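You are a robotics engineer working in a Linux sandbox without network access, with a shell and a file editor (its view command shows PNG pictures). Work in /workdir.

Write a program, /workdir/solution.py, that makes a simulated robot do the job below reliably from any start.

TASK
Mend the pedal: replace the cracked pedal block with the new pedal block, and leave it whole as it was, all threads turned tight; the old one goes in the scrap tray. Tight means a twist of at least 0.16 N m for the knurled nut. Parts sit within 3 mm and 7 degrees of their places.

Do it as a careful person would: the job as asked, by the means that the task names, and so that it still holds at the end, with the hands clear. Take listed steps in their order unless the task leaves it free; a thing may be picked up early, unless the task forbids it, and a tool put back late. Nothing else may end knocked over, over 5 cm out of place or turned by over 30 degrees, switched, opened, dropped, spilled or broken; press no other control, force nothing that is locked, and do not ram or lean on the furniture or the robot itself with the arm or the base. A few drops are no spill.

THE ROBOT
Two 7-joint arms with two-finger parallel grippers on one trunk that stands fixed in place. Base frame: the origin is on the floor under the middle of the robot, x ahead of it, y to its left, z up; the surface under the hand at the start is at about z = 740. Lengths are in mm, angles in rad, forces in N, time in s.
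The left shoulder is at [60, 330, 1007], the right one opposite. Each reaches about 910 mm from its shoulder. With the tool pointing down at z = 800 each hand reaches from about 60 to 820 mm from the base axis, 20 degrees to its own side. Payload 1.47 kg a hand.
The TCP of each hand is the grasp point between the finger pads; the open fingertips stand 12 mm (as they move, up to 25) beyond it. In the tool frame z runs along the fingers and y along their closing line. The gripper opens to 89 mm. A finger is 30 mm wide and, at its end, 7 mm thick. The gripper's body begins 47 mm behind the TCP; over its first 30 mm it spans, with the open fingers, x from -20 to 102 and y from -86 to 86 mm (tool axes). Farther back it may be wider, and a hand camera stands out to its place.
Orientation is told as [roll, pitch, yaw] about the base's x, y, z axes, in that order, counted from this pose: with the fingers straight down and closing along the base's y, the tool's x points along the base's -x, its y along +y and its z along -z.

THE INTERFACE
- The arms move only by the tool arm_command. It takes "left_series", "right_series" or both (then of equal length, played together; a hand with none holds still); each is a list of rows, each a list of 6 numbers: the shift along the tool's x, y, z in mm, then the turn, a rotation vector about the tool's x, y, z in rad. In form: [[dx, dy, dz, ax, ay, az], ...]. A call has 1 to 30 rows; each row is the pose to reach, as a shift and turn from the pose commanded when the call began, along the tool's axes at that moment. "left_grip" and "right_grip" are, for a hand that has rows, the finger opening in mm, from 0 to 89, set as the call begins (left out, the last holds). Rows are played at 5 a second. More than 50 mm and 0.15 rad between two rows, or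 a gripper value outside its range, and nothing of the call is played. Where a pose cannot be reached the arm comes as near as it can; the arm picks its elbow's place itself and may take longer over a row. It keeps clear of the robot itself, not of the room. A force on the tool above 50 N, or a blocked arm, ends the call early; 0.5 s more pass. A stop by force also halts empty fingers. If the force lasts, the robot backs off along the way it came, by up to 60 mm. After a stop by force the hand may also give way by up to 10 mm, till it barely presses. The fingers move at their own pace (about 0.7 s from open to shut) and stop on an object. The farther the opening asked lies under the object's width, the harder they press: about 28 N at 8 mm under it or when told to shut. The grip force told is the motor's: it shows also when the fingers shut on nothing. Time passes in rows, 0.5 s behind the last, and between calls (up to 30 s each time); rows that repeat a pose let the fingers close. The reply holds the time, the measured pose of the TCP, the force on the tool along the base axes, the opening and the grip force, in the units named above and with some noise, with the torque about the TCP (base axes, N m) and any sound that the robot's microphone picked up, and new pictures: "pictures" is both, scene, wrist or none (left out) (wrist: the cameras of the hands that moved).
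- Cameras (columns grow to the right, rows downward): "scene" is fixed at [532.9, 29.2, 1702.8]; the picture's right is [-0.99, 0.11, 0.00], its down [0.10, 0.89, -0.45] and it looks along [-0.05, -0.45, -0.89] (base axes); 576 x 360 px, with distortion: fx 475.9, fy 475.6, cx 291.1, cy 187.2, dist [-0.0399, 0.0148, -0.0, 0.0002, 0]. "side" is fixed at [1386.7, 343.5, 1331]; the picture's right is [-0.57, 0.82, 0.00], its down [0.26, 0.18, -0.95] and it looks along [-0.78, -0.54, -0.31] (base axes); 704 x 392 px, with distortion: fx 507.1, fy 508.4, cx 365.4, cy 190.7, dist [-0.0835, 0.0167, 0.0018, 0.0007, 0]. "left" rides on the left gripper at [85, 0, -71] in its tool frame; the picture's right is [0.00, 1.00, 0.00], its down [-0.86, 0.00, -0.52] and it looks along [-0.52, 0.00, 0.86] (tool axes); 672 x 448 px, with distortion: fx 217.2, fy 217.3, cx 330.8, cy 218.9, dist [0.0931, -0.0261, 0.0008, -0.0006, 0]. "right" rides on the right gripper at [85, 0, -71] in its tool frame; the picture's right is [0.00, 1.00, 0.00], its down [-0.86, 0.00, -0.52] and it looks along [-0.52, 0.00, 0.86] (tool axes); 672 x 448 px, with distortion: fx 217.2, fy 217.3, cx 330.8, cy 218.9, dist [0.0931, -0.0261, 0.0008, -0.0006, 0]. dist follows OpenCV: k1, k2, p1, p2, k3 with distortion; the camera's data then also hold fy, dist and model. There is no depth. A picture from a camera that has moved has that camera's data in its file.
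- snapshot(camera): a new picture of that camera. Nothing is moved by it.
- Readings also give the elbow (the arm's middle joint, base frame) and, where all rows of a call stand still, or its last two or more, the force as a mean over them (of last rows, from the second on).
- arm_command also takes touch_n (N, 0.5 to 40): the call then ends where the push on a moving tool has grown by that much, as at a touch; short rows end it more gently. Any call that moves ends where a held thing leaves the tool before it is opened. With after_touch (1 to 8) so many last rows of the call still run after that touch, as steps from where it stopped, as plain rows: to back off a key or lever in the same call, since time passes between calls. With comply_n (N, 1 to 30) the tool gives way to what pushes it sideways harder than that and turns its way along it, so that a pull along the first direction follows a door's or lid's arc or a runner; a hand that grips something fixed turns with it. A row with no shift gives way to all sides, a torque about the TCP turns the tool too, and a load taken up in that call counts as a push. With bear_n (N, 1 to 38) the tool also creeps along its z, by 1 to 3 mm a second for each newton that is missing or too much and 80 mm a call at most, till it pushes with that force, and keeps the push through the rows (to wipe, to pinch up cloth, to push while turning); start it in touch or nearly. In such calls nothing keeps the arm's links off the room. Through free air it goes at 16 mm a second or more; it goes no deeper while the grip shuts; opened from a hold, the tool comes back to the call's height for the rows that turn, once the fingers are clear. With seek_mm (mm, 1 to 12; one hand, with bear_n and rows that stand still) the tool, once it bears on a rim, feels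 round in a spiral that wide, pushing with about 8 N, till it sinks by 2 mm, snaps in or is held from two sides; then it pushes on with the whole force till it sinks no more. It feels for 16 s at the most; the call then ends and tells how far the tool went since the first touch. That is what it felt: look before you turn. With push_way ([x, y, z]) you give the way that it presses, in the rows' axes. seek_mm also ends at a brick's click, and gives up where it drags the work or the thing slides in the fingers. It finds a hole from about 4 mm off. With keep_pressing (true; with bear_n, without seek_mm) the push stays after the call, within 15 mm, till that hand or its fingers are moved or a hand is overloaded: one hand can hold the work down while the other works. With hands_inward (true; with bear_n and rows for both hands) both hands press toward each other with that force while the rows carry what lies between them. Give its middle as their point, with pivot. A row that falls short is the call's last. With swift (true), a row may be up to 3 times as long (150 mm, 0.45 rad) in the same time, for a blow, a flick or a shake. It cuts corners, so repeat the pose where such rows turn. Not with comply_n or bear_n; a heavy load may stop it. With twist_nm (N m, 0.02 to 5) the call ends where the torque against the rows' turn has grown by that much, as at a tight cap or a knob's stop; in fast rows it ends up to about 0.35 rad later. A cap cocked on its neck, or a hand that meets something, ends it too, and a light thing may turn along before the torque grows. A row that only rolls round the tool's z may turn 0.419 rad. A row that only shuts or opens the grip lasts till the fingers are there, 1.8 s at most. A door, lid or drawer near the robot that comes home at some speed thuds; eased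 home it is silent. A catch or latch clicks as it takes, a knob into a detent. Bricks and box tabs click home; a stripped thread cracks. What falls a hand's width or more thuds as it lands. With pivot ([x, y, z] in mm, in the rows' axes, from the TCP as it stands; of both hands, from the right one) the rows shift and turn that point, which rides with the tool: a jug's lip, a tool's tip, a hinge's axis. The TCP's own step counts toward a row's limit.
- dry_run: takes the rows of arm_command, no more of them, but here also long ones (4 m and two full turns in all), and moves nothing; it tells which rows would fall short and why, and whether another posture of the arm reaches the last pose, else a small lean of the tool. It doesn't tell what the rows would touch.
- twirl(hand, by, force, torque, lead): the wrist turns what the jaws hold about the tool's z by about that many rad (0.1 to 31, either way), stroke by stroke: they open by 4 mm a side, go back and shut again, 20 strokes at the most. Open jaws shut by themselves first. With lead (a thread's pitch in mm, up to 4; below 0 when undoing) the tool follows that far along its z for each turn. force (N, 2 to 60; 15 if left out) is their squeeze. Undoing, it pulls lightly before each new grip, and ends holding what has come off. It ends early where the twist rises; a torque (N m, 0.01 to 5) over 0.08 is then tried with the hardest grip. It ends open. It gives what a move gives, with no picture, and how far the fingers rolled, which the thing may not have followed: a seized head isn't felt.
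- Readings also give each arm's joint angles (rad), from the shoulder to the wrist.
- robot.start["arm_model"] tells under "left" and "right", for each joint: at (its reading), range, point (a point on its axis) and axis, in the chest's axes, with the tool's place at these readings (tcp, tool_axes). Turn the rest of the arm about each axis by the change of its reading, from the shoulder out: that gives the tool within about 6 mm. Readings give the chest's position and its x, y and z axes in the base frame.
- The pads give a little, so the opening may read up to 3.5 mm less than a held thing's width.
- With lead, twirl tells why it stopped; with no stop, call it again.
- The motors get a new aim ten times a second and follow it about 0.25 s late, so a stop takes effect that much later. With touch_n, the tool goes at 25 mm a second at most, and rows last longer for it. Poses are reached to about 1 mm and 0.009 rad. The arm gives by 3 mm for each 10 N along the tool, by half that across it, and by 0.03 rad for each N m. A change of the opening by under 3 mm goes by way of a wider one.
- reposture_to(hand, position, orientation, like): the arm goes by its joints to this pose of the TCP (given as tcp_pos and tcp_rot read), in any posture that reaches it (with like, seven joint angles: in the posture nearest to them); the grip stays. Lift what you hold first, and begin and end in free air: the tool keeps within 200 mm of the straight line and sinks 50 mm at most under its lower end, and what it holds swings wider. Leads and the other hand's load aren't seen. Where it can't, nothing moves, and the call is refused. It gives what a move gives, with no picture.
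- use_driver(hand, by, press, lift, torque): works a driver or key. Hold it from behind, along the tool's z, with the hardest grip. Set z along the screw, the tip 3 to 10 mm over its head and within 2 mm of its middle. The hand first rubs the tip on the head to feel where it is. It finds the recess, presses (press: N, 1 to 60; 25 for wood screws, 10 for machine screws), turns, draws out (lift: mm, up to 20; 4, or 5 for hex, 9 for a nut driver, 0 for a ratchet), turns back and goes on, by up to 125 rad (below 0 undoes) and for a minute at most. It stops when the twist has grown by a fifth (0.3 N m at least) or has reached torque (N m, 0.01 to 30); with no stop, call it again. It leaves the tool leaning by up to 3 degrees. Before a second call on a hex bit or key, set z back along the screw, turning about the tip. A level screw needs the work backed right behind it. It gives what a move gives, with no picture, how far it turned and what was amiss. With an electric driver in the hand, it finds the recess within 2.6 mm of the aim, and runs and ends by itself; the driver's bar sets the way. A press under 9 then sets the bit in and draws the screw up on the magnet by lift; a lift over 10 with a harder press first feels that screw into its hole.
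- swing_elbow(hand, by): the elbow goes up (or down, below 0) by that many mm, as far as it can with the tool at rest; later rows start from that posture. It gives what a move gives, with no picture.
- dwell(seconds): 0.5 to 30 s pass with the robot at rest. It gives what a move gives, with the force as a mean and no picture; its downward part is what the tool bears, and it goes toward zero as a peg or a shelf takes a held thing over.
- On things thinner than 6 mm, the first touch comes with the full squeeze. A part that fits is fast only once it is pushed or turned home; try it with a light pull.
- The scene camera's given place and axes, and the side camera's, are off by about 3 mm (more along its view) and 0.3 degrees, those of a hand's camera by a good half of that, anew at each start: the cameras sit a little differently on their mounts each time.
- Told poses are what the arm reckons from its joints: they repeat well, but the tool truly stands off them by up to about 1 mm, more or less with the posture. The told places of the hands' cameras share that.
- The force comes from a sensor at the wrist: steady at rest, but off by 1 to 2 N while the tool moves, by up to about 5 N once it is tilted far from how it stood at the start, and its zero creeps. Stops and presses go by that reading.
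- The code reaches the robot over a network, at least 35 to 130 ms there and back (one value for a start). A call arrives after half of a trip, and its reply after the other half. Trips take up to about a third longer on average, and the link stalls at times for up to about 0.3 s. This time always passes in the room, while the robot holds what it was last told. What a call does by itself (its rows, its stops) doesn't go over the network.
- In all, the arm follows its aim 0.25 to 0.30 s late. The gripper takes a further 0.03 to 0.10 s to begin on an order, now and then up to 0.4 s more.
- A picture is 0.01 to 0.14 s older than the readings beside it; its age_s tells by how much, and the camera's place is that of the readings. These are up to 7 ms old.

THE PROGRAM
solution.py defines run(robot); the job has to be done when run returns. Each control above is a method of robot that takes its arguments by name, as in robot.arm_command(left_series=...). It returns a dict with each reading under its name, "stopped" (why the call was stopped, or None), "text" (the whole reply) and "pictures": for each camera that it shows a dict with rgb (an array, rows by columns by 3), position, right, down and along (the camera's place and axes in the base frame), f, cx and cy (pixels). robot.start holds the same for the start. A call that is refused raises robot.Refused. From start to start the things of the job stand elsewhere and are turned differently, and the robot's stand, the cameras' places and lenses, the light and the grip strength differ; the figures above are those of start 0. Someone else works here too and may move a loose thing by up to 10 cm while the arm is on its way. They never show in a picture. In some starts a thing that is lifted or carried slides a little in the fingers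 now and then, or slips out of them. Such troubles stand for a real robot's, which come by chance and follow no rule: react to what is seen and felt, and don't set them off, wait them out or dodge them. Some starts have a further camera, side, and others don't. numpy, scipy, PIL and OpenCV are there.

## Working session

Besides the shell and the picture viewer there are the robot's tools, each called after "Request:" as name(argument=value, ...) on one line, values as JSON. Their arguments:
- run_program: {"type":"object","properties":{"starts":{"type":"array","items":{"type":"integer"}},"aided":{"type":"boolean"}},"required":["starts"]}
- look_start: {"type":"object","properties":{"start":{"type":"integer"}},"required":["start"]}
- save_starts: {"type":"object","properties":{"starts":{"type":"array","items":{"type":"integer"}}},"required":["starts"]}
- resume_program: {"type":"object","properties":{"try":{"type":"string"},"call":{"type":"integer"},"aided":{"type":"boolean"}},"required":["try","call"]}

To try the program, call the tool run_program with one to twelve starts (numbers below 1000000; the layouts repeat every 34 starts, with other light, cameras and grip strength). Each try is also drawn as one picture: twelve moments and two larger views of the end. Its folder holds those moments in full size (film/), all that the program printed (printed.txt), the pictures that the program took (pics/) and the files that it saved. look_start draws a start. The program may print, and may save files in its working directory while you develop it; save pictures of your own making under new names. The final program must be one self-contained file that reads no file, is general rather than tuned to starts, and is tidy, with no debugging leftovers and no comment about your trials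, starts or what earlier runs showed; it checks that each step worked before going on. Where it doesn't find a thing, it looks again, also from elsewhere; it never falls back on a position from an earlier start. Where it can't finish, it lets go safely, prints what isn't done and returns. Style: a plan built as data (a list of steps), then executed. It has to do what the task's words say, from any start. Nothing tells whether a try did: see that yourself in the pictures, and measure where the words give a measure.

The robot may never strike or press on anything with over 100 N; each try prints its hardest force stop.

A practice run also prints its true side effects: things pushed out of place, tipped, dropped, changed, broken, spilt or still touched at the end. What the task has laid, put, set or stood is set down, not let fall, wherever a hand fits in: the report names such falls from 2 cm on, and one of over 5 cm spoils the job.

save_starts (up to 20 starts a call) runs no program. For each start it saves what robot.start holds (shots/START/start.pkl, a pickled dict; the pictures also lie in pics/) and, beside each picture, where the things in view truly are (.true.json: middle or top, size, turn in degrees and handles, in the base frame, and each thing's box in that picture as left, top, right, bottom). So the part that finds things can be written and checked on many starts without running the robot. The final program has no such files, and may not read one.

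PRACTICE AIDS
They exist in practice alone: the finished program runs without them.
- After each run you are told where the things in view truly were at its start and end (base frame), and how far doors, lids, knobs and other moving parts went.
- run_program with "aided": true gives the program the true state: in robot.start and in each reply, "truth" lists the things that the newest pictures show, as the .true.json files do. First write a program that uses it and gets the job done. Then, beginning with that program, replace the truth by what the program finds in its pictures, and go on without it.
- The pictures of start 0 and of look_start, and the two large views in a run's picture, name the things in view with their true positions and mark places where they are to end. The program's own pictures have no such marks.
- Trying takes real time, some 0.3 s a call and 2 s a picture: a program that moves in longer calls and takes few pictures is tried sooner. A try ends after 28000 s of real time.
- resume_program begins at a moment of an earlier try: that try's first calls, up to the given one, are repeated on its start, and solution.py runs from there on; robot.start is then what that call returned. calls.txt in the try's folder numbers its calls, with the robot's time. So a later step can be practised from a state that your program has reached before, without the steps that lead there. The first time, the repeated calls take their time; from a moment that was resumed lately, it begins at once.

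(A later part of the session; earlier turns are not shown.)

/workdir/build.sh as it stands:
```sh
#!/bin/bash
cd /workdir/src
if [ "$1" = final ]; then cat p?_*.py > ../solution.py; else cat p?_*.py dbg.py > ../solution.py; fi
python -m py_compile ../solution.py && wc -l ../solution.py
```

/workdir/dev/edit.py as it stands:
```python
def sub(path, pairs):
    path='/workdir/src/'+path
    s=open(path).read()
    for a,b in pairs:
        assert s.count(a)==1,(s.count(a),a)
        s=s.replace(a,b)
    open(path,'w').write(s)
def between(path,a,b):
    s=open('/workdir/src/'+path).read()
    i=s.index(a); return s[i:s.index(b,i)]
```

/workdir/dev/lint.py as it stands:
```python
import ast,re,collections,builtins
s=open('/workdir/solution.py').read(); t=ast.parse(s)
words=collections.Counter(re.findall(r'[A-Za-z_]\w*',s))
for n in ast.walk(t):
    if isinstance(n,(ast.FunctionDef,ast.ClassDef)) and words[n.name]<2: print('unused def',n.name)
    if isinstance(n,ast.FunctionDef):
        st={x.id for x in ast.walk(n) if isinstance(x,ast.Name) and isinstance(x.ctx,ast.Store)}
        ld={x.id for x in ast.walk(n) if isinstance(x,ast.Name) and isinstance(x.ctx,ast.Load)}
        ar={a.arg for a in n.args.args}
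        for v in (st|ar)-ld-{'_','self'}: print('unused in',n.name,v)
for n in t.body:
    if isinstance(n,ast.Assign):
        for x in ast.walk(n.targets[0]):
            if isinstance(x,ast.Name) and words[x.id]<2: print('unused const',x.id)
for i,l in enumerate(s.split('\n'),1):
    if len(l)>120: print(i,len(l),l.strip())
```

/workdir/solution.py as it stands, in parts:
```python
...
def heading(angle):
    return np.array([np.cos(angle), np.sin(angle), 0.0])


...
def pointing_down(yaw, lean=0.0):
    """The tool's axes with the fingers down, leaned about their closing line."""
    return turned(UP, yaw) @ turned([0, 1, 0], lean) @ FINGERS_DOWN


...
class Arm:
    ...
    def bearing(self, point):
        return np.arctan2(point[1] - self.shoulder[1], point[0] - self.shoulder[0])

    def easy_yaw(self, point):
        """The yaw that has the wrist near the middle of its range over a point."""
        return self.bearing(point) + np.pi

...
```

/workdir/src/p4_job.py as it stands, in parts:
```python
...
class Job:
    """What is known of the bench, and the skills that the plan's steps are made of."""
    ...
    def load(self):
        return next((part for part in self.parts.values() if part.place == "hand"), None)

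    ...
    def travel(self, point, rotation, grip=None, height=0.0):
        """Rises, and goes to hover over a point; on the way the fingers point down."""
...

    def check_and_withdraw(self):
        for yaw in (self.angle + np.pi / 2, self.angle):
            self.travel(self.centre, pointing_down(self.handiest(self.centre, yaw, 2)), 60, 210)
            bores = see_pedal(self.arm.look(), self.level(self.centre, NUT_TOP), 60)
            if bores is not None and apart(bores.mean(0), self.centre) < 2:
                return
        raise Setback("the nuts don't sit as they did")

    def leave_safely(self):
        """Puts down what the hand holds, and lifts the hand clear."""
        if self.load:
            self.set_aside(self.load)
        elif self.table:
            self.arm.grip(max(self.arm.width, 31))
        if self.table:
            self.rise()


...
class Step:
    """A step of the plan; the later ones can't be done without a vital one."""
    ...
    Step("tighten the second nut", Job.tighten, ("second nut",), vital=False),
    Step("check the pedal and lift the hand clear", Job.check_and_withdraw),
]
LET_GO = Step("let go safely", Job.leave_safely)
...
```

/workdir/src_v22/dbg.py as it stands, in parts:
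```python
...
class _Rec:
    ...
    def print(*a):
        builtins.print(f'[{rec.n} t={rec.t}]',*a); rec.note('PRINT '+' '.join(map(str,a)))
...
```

Request:
run_program(starts=[204,205,206,207,208,209,210,211,212,213,214,215])

```text
start 204: the program ran to its end; ended at 868 s after 399 calls; force stops 0; side effects: none; picture: runs/022_start204/film.png
truly, at the start (base frame, mm): pedal block middle [533.0, -440.0, 826.0], turned 180.0 degrees; pedal block middle [667.0, -391.0, 776.0], turned -19.0 degrees; pedal barrel middle [500.0, -440.0, 825.0], turned -180.0 degrees; pedal end plate middle [500.0, -440.0, 870.0], turned 180.0 degrees; knurled nut middle [533.0, -440.0, 874.0], turned -180.0 degrees; knurled nut middle [467.0, -440.0, 874.0], turned -180.0 degrees; cracked pedal block middle [467.0, -440.0, 826.0], turned 180.0 degrees; scrap tray top [352.0, -359.0, 744.0], turned -176.0 degrees; leaflet middle [508.0, -618.0, 873.0], turned 176.0 degrees; scrap tray middle [352.0, -359.0, 755.0], turned -176.0 degrees
truly, at the end (base frame, mm): pedal block middle [533.0, -440.0, 826.0], turned -180.0 degrees; pedal block middle [467.0, -440.0, 826.0], turned 0.0 degrees; pedal barrel middle [500.0, -440.0, 825.0], turned -180.0 degrees; pedal end plate middle [500.0, -440.0, 870.0], turned 0.0 degrees; knurled nut middle [533.0, -440.0, 874.0], turned 148.0 degrees; knurled nut middle [467.0, -440.0, 874.0], turned 144.0 degrees; cracked pedal block middle [341.0, -357.0, 780.0], turned -171.0 degrees; scrap tray top [352.0, -359.0, 744.0], turned -176.0 degrees; leaflet middle [508.0, -618.0, 873.0], turned 176.0 degrees; scrap tray middle [352.0, -359.0, 755.0], turned -176.0 degrees; rubber pad middle [818.0, -430.0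, 755.0], turned 180.0 degrees; saddle washer middle [818.0, -367.0, 758.0], turned -180.0 degrees; nose spacer middle [818.0, -556.0, 771.0], turned -180.0 degrees; saddle wing nut middle [818.0, -304.0, 760.0], turned -90.0 degrees; rubber pad middle [882.0, -430.0, 755.0], turned 180.0 degrees; spring cup middle [882.0, -493.0, 754.0], turned 180.0 degrees
put on the end plate: the end plate has left the fingers
put on the end plate: the end plate has left the fingers
The pedal is mended, and the cracked block is in the scrap tray.

start 205: the program ran to its end; ended at 596 s after 259 calls; force stops 0; side effects: none; picture: runs/022_start205/film.png
truly, at the start (base frame, mm): pedal block middle [653.0, 101.0, 826.0], turned -135.0 degrees; pedal block middle [742.0, 115.0, 776.0], turned 160.0 degrees; pedal barrel middle [629.0, 78.0, 825.0], turned -135.0 degrees; pedal end plate middle [629.0, 78.0, 870.0], turned -135.0 degrees; knurled nut middle [653.0, 101.0, 874.0], turned -135.0 degrees; knurled nut middle [606.0, 54.0, 874.0], turned -135.0 degrees; cracked pedal block middle [606.0, 54.0, 826.0], turned -135.0 degrees; scrap tray top [543.0, 172.0, 744.0], turned 146.0 degrees; scrap tray middle [543.0, 172.0, 755.0], turned 146.0 degrees
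truly, at the end (base frame, mm): pedal block middle [653.0, 101.0, 826.0], turned -135.0 degrees; pedal block middle [606.0, 55.0, 826.0], turned -135.0 degrees; pedal barrel middle [629.0, 78.0, 825.0], turned -135.0 degrees; pedal end plate middle [629.0, 77.0, 870.0], turned -135.0 degrees; knurled nut middle [653.0, 101.0, 874.0], turned 12.0 degrees; knurled nut middle [606.0, 54.0, 874.0], turned 0.0 degrees; cracked pedal block middle [534.0, 173.0, 780.0], turned 176.0 degrees; scrap tray top [543.0, 172.0, 744.0], turned 146.0 degrees; leaflet middle [748.0, -76.0, 873.0], turned -136.0 degrees; scrap tray middle [543.0, 172.0, 755.0], turned 146.0 degrees; rubber pad middle [847.0, 310.0, 755.0], turned -135.0 degrees; saddle washer middle [803.0, 354.0, 758.0], turned -135.0 degrees; nose spacer middle [936.0, 221.0, 771.0], turned -135.0 degrees; saddle wing nut middle [758.0, 399.0, 760.0], turned -45.0 degrees; rubber pad middle [892.0, 355.0, 755.0], turned -135.0 degrees; spring cup middle [937.0, 310.0, 754.0], turned -135.0 degrees
The pedal is mended, and the cracked block is in the scrap tray.

start 206: the program ran to its end; ended at 580 s after 264 calls; force stops 0; side effects: none; picture: runs/022_start206/film.png
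truly, at the start (base frame, mm): pedal block middle [440.0, 483.0, 826.0], turned -90.0 degrees; pedal block middle [469.0, 633.0, 776.0], turned -67.0 degrees; pedal barrel middle [440.0, 450.0, 825.0], turned -90.0 degrees; pedal end plate middle [440.0, 450.0, 870.0], turned -90.0 degrees; knurled nut middle [440.0, 483.0, 874.0], turned -90.0 degrees; knurled nut middle [440.0, 417.0, 874.0], turned -90.0 degrees; cracked pedal block middle [440.0, 417.0, 826.0], turned -90.0 degrees; scrap tray top [344.0, 316.0, 744.0], turned 74.0 degrees; leaflet middle [615.0, 471.0, 873.0], turned -90.0 degrees; scrap tray middle [344.0, 316.0, 755.0], turned 74.0 degrees; saddle washer middle [367.0, 768.0, 758.0], turned -90.0 degrees; rubber pad middle [430.0, 768.0, 755.0], turned -90.0 degrees
truly, at the end (base frame, mm): pedal block middle [440.0, 483.0, 826.0], turned -90.0 degrees; pedal block middle [441.0, 417.0, 826.0], turned -90.0 degrees; pedal barrel middle [440.0, 450.0, 825.0], turned -90.0 degrees; pedal end plate middle [440.0, 451.0, 870.0], turned -90.0 degrees; knurled nut middle [440.0, 483.0, 874.0], turned -133.0 degrees; knurled nut middle [440.0, 417.0, 874.0], turned 142.0 degrees; cracked pedal block middle [344.0, 311.0, 780.0], turned 162.0 degrees; scrap tray top [344.0, 316.0, 744.0], turned 74.0 degrees; leaflet middle [615.0, 471.0, 873.0], turned -90.0 degrees; scrap tray middle [344.0, 316.0, 755.0], turned 74.0 degrees; rubber pad middle [430.0, 768.0, 755.0], turned -90.0 degrees; saddle washer middle [367.0, 768.0, 758.0], turned -90.0 degrees; nose spacer middle [556.0, 768.0, 771.0], turned -90.0 degrees; saddle wing nut middle [304.0, 768.0, 760.0], turned 0.0 degrees; rubber pad middle [430.0, 832.0, 755.0], turned -90.0 degrees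; spring cup middle [493.0, 832.0, 754.0], turned -90.0 degrees
The pedal is mended, and the cracked block is in the scrap tray.

start 207: the program ran to its end; ended at 574 s after 261 calls; force stops 0; side effects: none; picture: runs/022_start207/film.png
truly, at the start (base frame, mm): pedal block middle [582.0, 101.0, 826.0], turned -135.0 degrees; pedal block middle [669.0, 305.0, 776.0], turned 89.0 degrees; pedal barrel middle [559.0, 78.0, 825.0], turned -135.0 degrees; pedal end plate middle [559.0, 78.0, 870.0], turned -135.0 degrees; knurled nut middle [582.0, 101.0, 874.0], turned -135.0 degrees; knurled nut middle [535.0, 54.0, 874.0], turned -135.0 degrees; cracked pedal block middle [535.0, 54.0, 826.0], turned -135.0 degrees; scrap tray top [383.0, 27.0, 744.0], turned -161.0 degrees; scrap tray middle [383.0, 27.0, 755.0], turned -161.0 degrees
truly, at the end (base frame, mm): pedal block middle [582.0, 101.0, 826.0], turned -135.0 degrees; pedal block middle [535.0, 54.0, 826.0], turned 134.0 degrees; pedal barrel middle [559.0, 78.0, 825.0], turned -135.0 degrees; pedal end plate middle [559.0, 78.0, 870.0], turned -135.0 degrees; knurled nut middle [582.0, 101.0, 874.0], turned 32.0 degrees; knurled nut middle [535.0, 54.0, 874.0], turned 22.0 degrees; cracked pedal block middle [376.0, 24.0, 780.0], turned -167.0 degrees; scrap tray top [383.0, 27.0, 744.0], turned -161.0 degrees; leaflet middle [721.0, -29.0, 873.0], turned -132.0 degrees; scrap tray middle [383.0, 27.0, 755.0], turned -161.0 degrees; rubber pad middle [776.0, 310.0, 755.0], turned -135.0 degrees; saddle washer middle [732.0, 354.0, 758.0], turned -135.0 degrees; nose spacer middle [866.0, 221.0, 771.0], turned -135.0 degrees; saddle wing nut middle [687.0, 399.0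, 760.0], turned -45.0 degrees; rubber pad middle [822.0, 355.0, 755.0], turned -135.0 degrees; spring cup middle [866.0, 310.0, 754.0], turned -135.0 degrees
The pedal is mended, and the cracked block is in the scrap tray.

start 208: the program ran to its end; ended at 712 s after 312 calls; force stops 0; side effects: none; picture: runs/022_start208/film.png
truly, at the start (base frame, mm): pedal block middle [653.0, 30.0, 826.0], turned -135.0 degrees; pedal block middle [610.0, 155.0, 776.0], turned 20.0 degrees; pedal barrel middle [629.0, 7.0, 825.0], turned -135.0 degrees; pedal end plate middle [629.0, 7.0, 870.0], turned -135.0 degrees; knurled nut middle [653.0, 30.0, 874.0], turned -135.0 degrees; knurled nut middle [606.0, -16.0, 874.0], turned -135.0 degrees; cracked pedal block middle [606.0, -16.0, 826.0], turned -135.0 degrees; scrap tray top [470.0, -74.0, 744.0], turned 38.0 degrees; scrap tray middle [470.0, -74.0, 755.0], turned 38.0 degrees
truly, at the end (base frame, mm): pedal block middle [653.0, 30.0, 826.0], turned -135.0 degrees; pedal block middle [606.0, -17.0, 826.0], turned 45.0 degrees; pedal barrel middle [629.0, 7.0, 825.0], turned -135.0 degrees; pedal end plate middle [630.0, 7.0, 870.0], turned -135.0 degrees; knurled nut middle [653.0, 30.0, 874.0], turned -84.0 degrees; knurled nut middle [606.0, -16.0, 874.0], turned 7.0 degrees; cracked pedal block middle [467.0, -74.0, 780.0], turned 121.0 degrees; scrap tray top [470.0, -74.0, 744.0], turned 38.0 degrees; leaflet middle [735.0, -143.0, 873.0], turned -141.0 degrees; scrap tray middle [470.0, -74.0, 755.0], turned 38.0 degrees; rubber pad middle [847.0, 239.0, 755.0], turned -135.0 degrees; saddle washer middle [803.0, 284.0, 758.0], turned -135.0 degrees; nose spacer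 middle [936.0, 150.0, 771.0], turned -135.0 degrees; saddle wing nut middle [758.0, 328.0, 760.0], turned -45.0 degrees; rubber pad middle [892.0, 284.0, 755.0], turned -135.0 degrees; spring cup middle [937.0, 240.0, 754.0], turned -135.0 degrees
screw on the second nut: the second nut isn't between the fingers
The pedal is mended, and the cracked block is in the scrap tray.

start 209: the program ran to its end; ended at 687 s after 289 calls; force stops 0; side effects: none; picture: runs/022_start209/film.png
truly, at the start (base frame, mm): pedal block middle [582.0, 101.0, 826.0], turned -135.0 degrees; pedal block middle [667.0, 193.0, 776.0], turned -137.0 degrees; pedal barrel middle [559.0, 78.0, 825.0], turned -135.0 degrees; pedal end plate middle [559.0, 78.0, 870.0], turned -135.0 degrees; knurled nut middle [582.0, 101.0, 874.0], turned -135.0 degrees; knurled nut middle [535.0, 54.0, 874.0], turned -135.0 degrees; cracked pedal block middle [535.0, 54.0, 826.0], turned -135.0 degrees; scrap tray top [385.0, 0.0, 744.0], turned -134.0 degrees; scrap tray middle [385.0, 0.0, 755.0], turned -134.0 degrees; leaflet middle [721.0, 0.0, 873.0], turned -137.0 degrees
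truly, at the end (base frame, mm): pedal block middle [582.0, 101.0, 826.0], turned -135.0 degrees; pedal block middle [535.0, 54.0, 826.0], turned -45.0 degrees; pedal barrel middle [559.0, 78.0, 825.0], turned -135.0 degrees; pedal end plate middle [559.0, 79.0, 870.0], turned -135.0 degrees; knurled nut middle [582.0, 101.0, 874.0], turned 50.0 degrees; knurled nut middle [535.0, 54.0, 874.0], turned 59.0 degrees; cracked pedal block middle [391.0, -12.0, 780.0], turned 134.0 degrees; scrap tray top [385.0, 0.0, 744.0], turned -134.0 degrees; leaflet middle [721.0, 0.0, 873.0], turned -137.0 degrees; scrap tray middle [385.0, 0.0, 755.0], turned -134.0 degrees; rubber pad middle [776.0, 310.0, 755.0], turned -135.0 degrees; saddle washer middle [732.0, 354.0, 758.0], turned -135.0 degrees; nose spacer middle [866.0, 221.0, 771.0], turned -135.0 degrees; saddle wing nut middle [687.0, 399.0, 760.0], turned -45.0 degrees; rubber pad middle [822.0, 355.0, 755.0], turned -135.0 degrees; spring cup middle [866.0, 310.0, 754.0], turned -135.0 degrees
screw on the first nut: the first nut isn't between the fingers
The pedal is mended, and the cracked block is in the scrap tray.

start 210: the program ran to its end; ended at 658 s after 300 calls; force stops 0; side effects: none; picture: runs/022_start210/film.png
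truly, at the start (base frame, mm): pedal block middle [582.0, 101.0, 826.0], turned -135.0 degrees; pedal block middle [682.0, 149.0, 776.0], turned 171.0 degrees; pedal barrel middle [559.0, 78.0, 825.0], turned -135.0 degrees; pedal end plate middle [559.0, 78.0, 870.0], turned -135.0 degrees; knurled nut middle [582.0, 101.0, 874.0], turned -135.0 degrees; knurled nut middle [535.0, 54.0, 874.0], turned -135.0 degrees; cracked pedal block middle [535.0, 54.0, 826.0], turned -135.0 degrees; scrap tray top [374.0, -18.0, 744.0], turned -135.0 degrees; scrap tray middle [374.0, -18.0, 755.0], turned -135.0 degrees; saddle wing nut middle [687.0, 399.0, 760.0], turned -45.0 degrees; leaflet middle [715.0, -17.0, 873.0], turned -136.0 degrees
truly, at the end (base frame, mm): pedal block middle [582.0, 101.0, 826.0], turned -135.0 degrees; pedal block middle [535.0, 54.0, 826.0], turned -45.0 degrees; pedal barrel middle [559.0, 78.0, 825.0], turned -135.0 degrees; pedal end plate middle [559.0, 77.0, 870.0], turned -135.0 degrees; knurled nut middle [582.0, 101.0, 874.0], turned -27.0 degrees; knurled nut middle [535.0, 54.0, 874.0], turned 9.0 degrees; cracked pedal block middle [373.0, -25.0, 780.0], turned 45.0 degrees; scrap tray top [374.0, -18.0, 744.0], turned -135.0 degrees; leaflet middle [715.0, -17.0, 873.0], turned -136.0 degrees; scrap tray middle [374.0, -18.0, 755.0], turned -135.0 degrees; rubber pad middle [776.0, 310.0, 755.0], turned -135.0 degrees; saddle washer middle [732.0, 354.0, 758.0], turned -135.0 degrees; nose spacer middle [865.0, 221.0, 771.0], turned -135.0 degrees; saddle wing nut middle [687.0, 399.0, 760.0], turned -45.0 degrees; rubber pad middle [822.0, 355.0, 755.0], turned -135.0 degrees; spring cup middle [866.0, 310.0, 754.0],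 turned -135.0 degrees
The pedal is mended, and the cracked block is in the scrap tray.

start 211: the program ran to its end; ended at 606 s after 278 calls; force stops 0; side effects: none; picture: runs/022_start211/film.png
truly, at the start (base frame, mm): pedal block middle [390.0, 533.0, 826.0], turned -90.0 degrees; pedal block middle [451.0, 451.0, 776.0], turned -107.0 degrees; pedal barrel middle [390.0, 500.0, 825.0], turned -90.0 degrees; pedal end plate middle [390.0, 500.0, 870.0], turned -90.0 degrees; knurled nut middle [390.0, 533.0, 874.0], turned -90.0 degrees; knurled nut middle [390.0, 467.0, 874.0], turned -90.0 degrees; cracked pedal block middle [390.0, 467.0, 826.0], turned -90.0 degrees; scrap tray top [316.0, 375.0, 744.0], turned -101.0 degrees; leaflet middle [585.0, 482.0, 873.0], turned -92.0 degrees; scrap tray middle [316.0, 375.0, 755.0], turned -101.0 degrees; rubber pad middle [380.0, 818.0, 755.0], turned -90.0 degrees; saddle washer middle [317.0, 818.0, 758.0], turned -90.0 degrees; nose spacer middle [506.0, 818.0, 771.0], turned -90.0 degrees; saddle wing nut middle [254.0, 818.0, 760.0], turned 0.0 degrees
truly, at the end (base frame, mm): pedal block middle [390.0, 533.0, 826.0], turned -90.0 degrees; pedal block middle [390.0, 466.0, 826.0], turned 0.0 degrees; pedal barrel middle [390.0, 500.0, 825.0], turned -90.0 degrees; pedal end plate middle [390.0, 501.0, 870.0], turned -90.0 degrees; knurled nut middle [390.0, 533.0, 874.0], turned -148.0 degrees; knurled nut middle [390.0, 467.0, 874.0], turned 93.0 degrees; cracked pedal block middle [312.0, 375.0, 780.0], turned -98.0 degrees; scrap tray top [317.0, 375.0, 744.0], turned -101.0 degrees; leaflet middle [585.0, 482.0, 873.0], turned -92.0 degrees; scrap tray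 middle [317.0, 375.0, 755.0], turned -101.0 degrees; rubber pad middle [380.0, 818.0, 755.0], turned -90.0 degrees; saddle washer middle [317.0, 818.0, 758.0], turned -90.0 degrees; nose spacer middle [506.0, 818.0, 771.0], turned -90.0 degrees; saddle wing nut middle [254.0, 818.0, 760.0], turned 0.0 degrees; rubber pad middle [380.0, 882.0, 755.0], turned -90.0 degrees; spring cup middle [443.0, 882.0, 754.0], turned -90.0 degrees
The pedal is mended, and the cracked block is in the scrap tray.

start 212: the program ran to its end; ended at 573 s after 257 calls; force stops 0; side effects: none; picture: runs/022_start212/film.png
truly, at the start (base frame, mm): pedal block middle [440.0, 533.0, 826.0], turned -90.0 degrees; pedal block middle [449.0, 370.0, 776.0], turned 176.0 degrees; pedal barrel middle [440.0, 500.0, 825.0], turned -90.0 degrees; pedal end plate middle [440.0, 500.0, 870.0], turned -90.0 degrees; knurled nut middle [440.0, 533.0, 874.0], turned -90.0 degrees; knurled nut middle [440.0, 467.0, 874.0], turned -90.0 degrees; cracked pedal block middle [440.0, 467.0, 826.0], turned -90.0 degrees; scrap tray top [335.0, 327.0, 744.0], turned -86.0 degrees; scrap tray middle [335.0, 327.0, 755.0], turned -86.0 degrees; leaflet middle [605.0, 485.0, 873.0], turned -89.0 degrees
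truly, at the end (base frame, mm): pedal block middle [440.0, 533.0, 826.0], turned -90.0 degrees; pedal block middle [441.0, 467.0, 826.0], turned -90.0 degrees; pedal barrel middle [440.0, 500.0, 825.0], turned -90.0 degrees; pedal end plate middle [440.0, 500.0, 870.0], turned -90.0 degrees; knurled nut middle [440.0, 533.0, 874.0], turned -133.0 degrees; knurled nut middle [440.0, 467.0, 874.0], turned 154.0 degrees; cracked pedal block middle [344.0, 320.0, 780.0], turned 178.0 degrees; scrap tray top [335.0, 327.0, 744.0], turned -86.0 degrees; leaflet middle [605.0, 485.0, 873.0], turned -89.0 degrees; scrap tray middle [335.0, 327.0, 755.0], turned -86.0 degrees; rubber pad middle [430.0, 818.0, 755.0], turned -90.0 degrees; saddle washer middle [367.0, 818.0, 758.0], turned -90.0 degrees; nose spacer middle [556.0, 818.0, 771.0], turned -90.0 degrees; saddle wing nut middle [304.0, 818.0, 760.0], turned 0.0 degrees; rubber pad middle [430.0, 882.0, 755.0], turned -90.0 degrees; spring cup middle [493.0, 882.0, 754.0], turned -90.0 degrees
The pedal is mended, and the cracked block is in the scrap tray.

start 213: the program ran to its end; ended at 596 s after 268 calls; force stops 0; side effects: none; picture: runs/022_start213/film.png
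truly, at the start (base frame, mm): pedal block middle [617.0, 66.0, 826.0], turned -135.0 degrees; pedal block middle [625.0, 185.0, 776.0], turned 146.0 degrees; pedal barrel middle [594.0, 42.0, 825.0], turned -135.0 degrees; pedal end plate middle [594.0, 42.0, 870.0], turned -135.0 degrees; knurled nut middle [617.0, 66.0, 874.0], turned -135.0 degrees; knurled nut middle [571.0, 19.0, 874.0], turned -135.0 degrees; cracked pedal block middle [571.0, 19.0, 826.0], turned -135.0 degrees; scrap tray top [427.0, -10.0, 744.0], turned -162.0 degrees; scrap tray middle [427.0, -10.0, 755.0], turned -162.0 degrees; leaflet middle [731.0, -80.0, 873.0], turned -142.0 degrees
truly, at the end (base frame, mm): pedal block middle [617.0, 66.0, 826.0], turned -135.0 degrees; pedal block middle [570.0, 19.0, 826.0], turned -135.0 degrees; pedal barrel middle [594.0, 42.0, 825.0], turned -135.0 degrees; pedal end plate middle [595.0, 42.0, 870.0], turned -135.0 degrees; knurled nut middle [617.0, 66.0, 874.0], turned 8.0 degrees; knurled nut middle [571.0, 19.0, 874.0], turned -20.0 degrees; cracked pedal block middle [423.0, -12.0, 780.0], turned 108.0 degrees; scrap tray top [427.0, -10.0, 744.0], turned -162.0 degrees; leaflet middle [731.0, -80.0, 873.0], turned -142.0 degrees; scrap tray middle [427.0, -10.0, 755.0], turned -162.0 degrees; rubber pad middle [812.0, 274.0, 755.0], turned -135.0 degrees; saddle washer middle [767.0, 319.0, 758.0], turned -135.0 degrees; nose spacer middle [901.0, 185.0, 771.0], turned -135.0 degrees; saddle wing nut middle [723.0, 363.0, 760.0], turned -45.0 degrees; rubber pad middle [857.0, 320.0, 755.0], turned -135.0 degrees; spring cup middle [902.0, 275.0, 754.0], turned -135.0 degrees
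The pedal is mended, and the cracked block is in the scrap tray.

start 214: the program ran to its end; ended at 609 s after 267 calls; force stops 0; side effects: none; picture: runs/022_start214/film.png
truly, at the start (base frame, mm): pedal block middle [540.0, 533.0, 826.0], turned -90.0 degrees; pedal block middle [550.0, 644.0, 776.0], turned 150.0 degrees; pedal barrel middle [540.0, 500.0, 825.0], turned -90.0 degrees; pedal end plate middle [540.0, 500.0, 870.0], turned -90.0 degrees; knurled nut middle [540.0, 533.0, 874.0], turned -90.0 degrees; knurled nut middle [540.0, 467.0, 874.0], turned -90.0 degrees; cracked pedal block middle [540.0, 467.0, 826.0], turned -90.0 degrees; scrap tray top [442.0, 355.0, 744.0], turned -102.0 degrees; scrap tray middle [442.0, 355.0, 755.0], turned -102.0 degrees
truly, at the end (base frame, mm): pedal block middle [540.0, 533.0, 826.0], turned -90.0 degrees; pedal block middle [541.0, 467.0, 826.0], turned -180.0 degrees; pedal barrel middle [540.0, 500.0, 825.0], turned -90.0 degrees; pedal end plate middle [540.0, 500.0, 870.0], turned -90.0 degrees; knurled nut middle [540.0, 533.0, 874.0], turned 145.0 degrees; knurled nut middle [540.0, 467.0, 874.0], turned -124.0 degrees; cracked pedal block middle [440.0, 344.0, 780.0], turned -106.0 degrees; scrap tray top [442.0, 355.0, 744.0], turned -102.0 degrees; leaflet middle [726.0, 524.0, 873.0], turned -96.0 degrees; scrap tray middle [442.0, 355.0, 755.0], turned -102.0 degrees; rubber pad middle [530.0, 818.0, 755.0], turned -90.0 degrees; saddle washer middle [467.0, 818.0, 758.0], turned -90.0 degrees; nose spacer middle [656.0, 818.0, 771.0], turned -90.0 degrees; saddle wing nut middle [404.0, 818.0, 760.0], turned 0.0 degrees; rubber pad middle [530.0,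 882.0, 755.0], turned -90.0 degrees; spring cup middle [593.0, 882.0, 754.0], turned -90.0 degrees
The pedal is mended, and the cracked block is in the scrap tray.

start 215: the program ran to its end; ended at 693 s after 328 calls; force stops 0; side effects: none; picture: runs/022_start215/film.png
truly, at the start (base frame, mm): pedal block middle [582.0, 101.0, 826.0], turned -135.0 degrees; pedal block middle [593.0, 155.0, 776.0], turned -12.0 degrees; pedal barrel middle [559.0, 78.0, 825.0], turned -135.0 degrees; pedal end plate middle [559.0, 78.0, 870.0], turned -135.0 degrees; knurled nut middle [582.0, 101.0, 874.0], turned -135.0 degrees; knurled nut middle [535.0, 54.0, 874.0], turned -135.0 degrees; cracked pedal block middle [535.0, 54.0, 826.0], turned -135.0 degrees; scrap tray top [380.0, 21.0, 744.0], turned -116.0 degrees; scrap tray middle [380.0, 21.0, 755.0], turned -116.0 degrees
truly, at the end (base frame, mm): pedal block middle [582.0, 101.0, 826.0], turned -135.0 degrees; pedal block middle [535.0, 54.0, 826.0], turned -44.0 degrees; pedal barrel middle [559.0, 78.0, 825.0], turned -135.0 degrees; pedal end plate middle [558.0, 77.0, 870.0], turned -135.0 degrees; knurled nut middle [582.0, 101.0, 874.0], turned 81.0 degrees; knurled nut middle [535.0, 54.0, 874.0], turned -55.0 degrees; cracked pedal block middle [375.0, 12.0, 780.0], turned 77.0 degrees; scrap tray top [380.0, 21.0, 744.0], turned -116.0 degrees; leaflet middle [732.0, -14.0, 873.0], turned -140.0 degrees; scrap tray middle [380.0, 21.0, 755.0], turned -116.0 degrees; rubber pad middle [776.0, 310.0, 755.0], turned -135.0 degrees; saddle washer middle [732.0, 354.0, 758.0], turned -135.0 degrees; nose spacer middle [866.0, 221.0, 771.0], turned -135.0 degrees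; saddle wing nut middle [687.0, 399.0, 760.0], turned -45.0 degrees; rubber pad middle [822.0, 355.0, 755.0], turned -135.0 degrees; spring cup middle [866.0, 310.0, 754.0], turned -135.0 degrees
take off the first nut: the first nut has left the fingers
take off the end plate: the end plate has left the fingers
The pedal is mended, and the cracked block is in the scrap tray.
```

```bash
cd /workdir/runs && ls 022_start208 && head -5 022_start208/calls.txt | cut -c1-300 && for s in 204 205 206 207 208 209 210 211 212 213 214 215; do echo "$s twirls: $(grep -ac twirl 022_start$s/calls.txt)"; done; grep -a twirl 022_start208/calls.txt | cut -c1-260 | head -30
```

```text
calls.txt
film
film.png
pics
printed.txt
solution.py
1 3.2 s arm_command
2 5.3 s arm_command
3 7.8 s arm_command
4 7.9 s snapshot
5 9.6 s arm_command
204 twirls: 13
205 twirls: 4
206 twirls: 4
207 twirls: 4
208 twirls: 9
209 twirls: 7
210 twirls: 6
211 twirls: 4
212 twirls: 4
213 twirls: 4
214 twirls: 5
215 twirls: 4
251 548.5 s twirl
258 580.3 s twirl
265 599.1 s twirl
271 617.4 s twirl
278 632.4 s twirl
285 647.9 s twirl
292 663.4 s twirl
299 686.5 s twirl
306 705.3 s twirl
```

View /workdir/runs/022_start204/film.png

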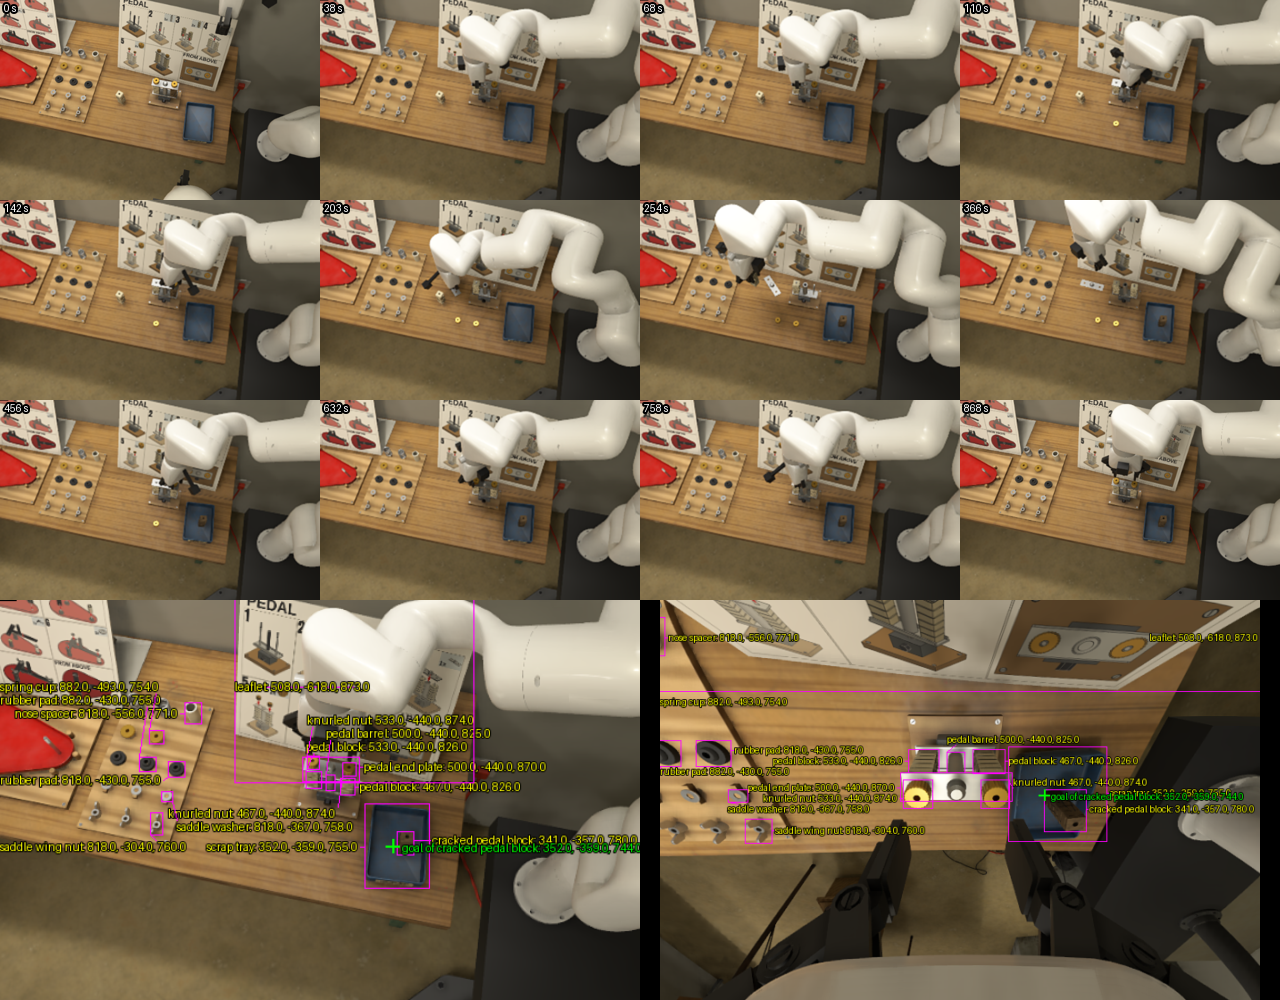

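```bash
cd /workdir && cat > /tmp/e.py <<'EOF'
import sys; sys.path.insert(0,'dev')
from edit import sub
sub('p4_job.py',[('''    def check_and_withdraw(self):
''','''    # ---- steps: finishing

    def check_pedal(self):
'''),
('''    def leave_safely(self):
''','''    def withdraw(self):
        """Lifts the hand high over the pedal and back toward the shoulder."""
        point = self.centre - 40 * heading(self.arm.bearing(self.centre))
        self.travel(point, pointing_down(self.arm.easy_yaw(point)), height=320)

    def leave_safely(self):
'''),
('''    Step("check the pedal and lift the hand clear", Job.check_and_withdraw),
''','''    Step("check the pedal", Job.check_pedal, vital=False),
    Step("lift the hand clear", Job.withdraw),
''')])
EOF
python /tmp/e.py && ./build.sh final && python dev/lint.py; sed -n '/def check_pedal/,/^# -----.*the plan/p' solution.py; python - <<'EOF'
import json,glob,numpy as np
# leaflet position relative to pedal and shoulder in all layouts
for s in range(34):
    f=sorted(glob.glob(f'/workdir/shots/{s}/**/*.true.json',recursive=True))
    T=[]
    for x in f:
        d=json.load(open(x)); T+= d if isinstance(d,list) else d.get('things',d.get('truth',[]))
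    g=lambda n:next((np.array(t['centre']) for t in T if t.get('name')==n and 'centre' in t),None)
    p,l=g('pedal barrel'),g('leaflet')
    if p is None: print(s,'?'); continue
    sh=min(([60,330],[60,-330]),key=lambda q:np.hypot(*(p[:2]-q)))
    b=(p[:2]-sh)/np.linalg.norm(p[:2]-sh)
    print(s,p[:2],int(np.linalg.norm(p[:2]-sh)), None if l is None else round(float((l[:2]-p[:2])@b/np.linalg.norm(l[:2]-p[:2])),2),end=' | ')
EOF
```

```text
1687 ../solution.py
unused in pedal_candidates score
    def check_pedal(self):
        for yaw in (self.angle + np.pi / 2, self.angle):
            self.travel(self.centre, pointing_down(self.handiest(self.centre, yaw, 2)), 60, 210)
            bores = see_pedal(self.arm.look(), self.level(self.centre, NUT_TOP), 60)
            if bores is not None and apart(bores.mean(0), self.centre) < 2:
                return
        raise Setback("the nuts don't sit as they did")

    def withdraw(self):
        """Lifts the hand high over the pedal and back toward the shoulder."""
        point = self.centre - 40 * heading(self.arm.bearing(self.centre))
        self.travel(point, pointing_down(self.arm.easy_yaw(point)), height=320)

    def leave_safely(self):
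        """Puts down what the hand holds, and lifts the hand clear."""
        if self.load:
            self.set_aside(self.load)
        elif self.table:
            self.arm.grip(max(self.arm.width, 31))
        if self.table:
            self.rise()


# ---------------------------------------------------------------- the plan
0 [ 500. -440.] 453 0.29 | 1 [629.  78.] 622 None | 2 [440. 450.] 398 0.98 | 3 [559.  78.] 559 0.99 | 4 [629.   7.] 654 None | 5 [559.  78.] 559 1.0 | 6 [559.  78.] 559 None | 7 [390. 500.] 371 0.84 | 8 [440. 500.] 416 0.87 | 9 [594.  42.] 606 None | 10 [540. 500.] 509 0.98 | 11 [559.  78.] 559 1.0 | 12 [ 450. -390.] 394 0.3 | 13 [665. -28.] 676 0.23 | 14 [629.   7.] 654 0.9 | 15 [490. 550.] 483 0.79 | 16 [629.  78.] 622 None | 17 [559.  78.] 559 None | 18 [594. 113.] 576 None | 19 [629.   7.] 654 1.0 | 20 [559.  78.] 559 0.92 | 21 [629.  78.] 622 None | 22 [490. 550.] 483 0.89 | 23 [665.  42.] 670 None | 24 [594.  42.] 606 0.95 | 25 [559. 148.] 531 0.98 | 26 [594.  42.] 606 None | 27 [540. 500.] 509 0.94 | 28 [559.  78.] 559 None | 29 [559.  78.] 559 0.96 | 30 [559.  78.] 559 0.9 | 31 [629.   7.] 654 None | 32 [559.  78.] 559 1.0 | 33 [594.  42.] 606 None | 
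```

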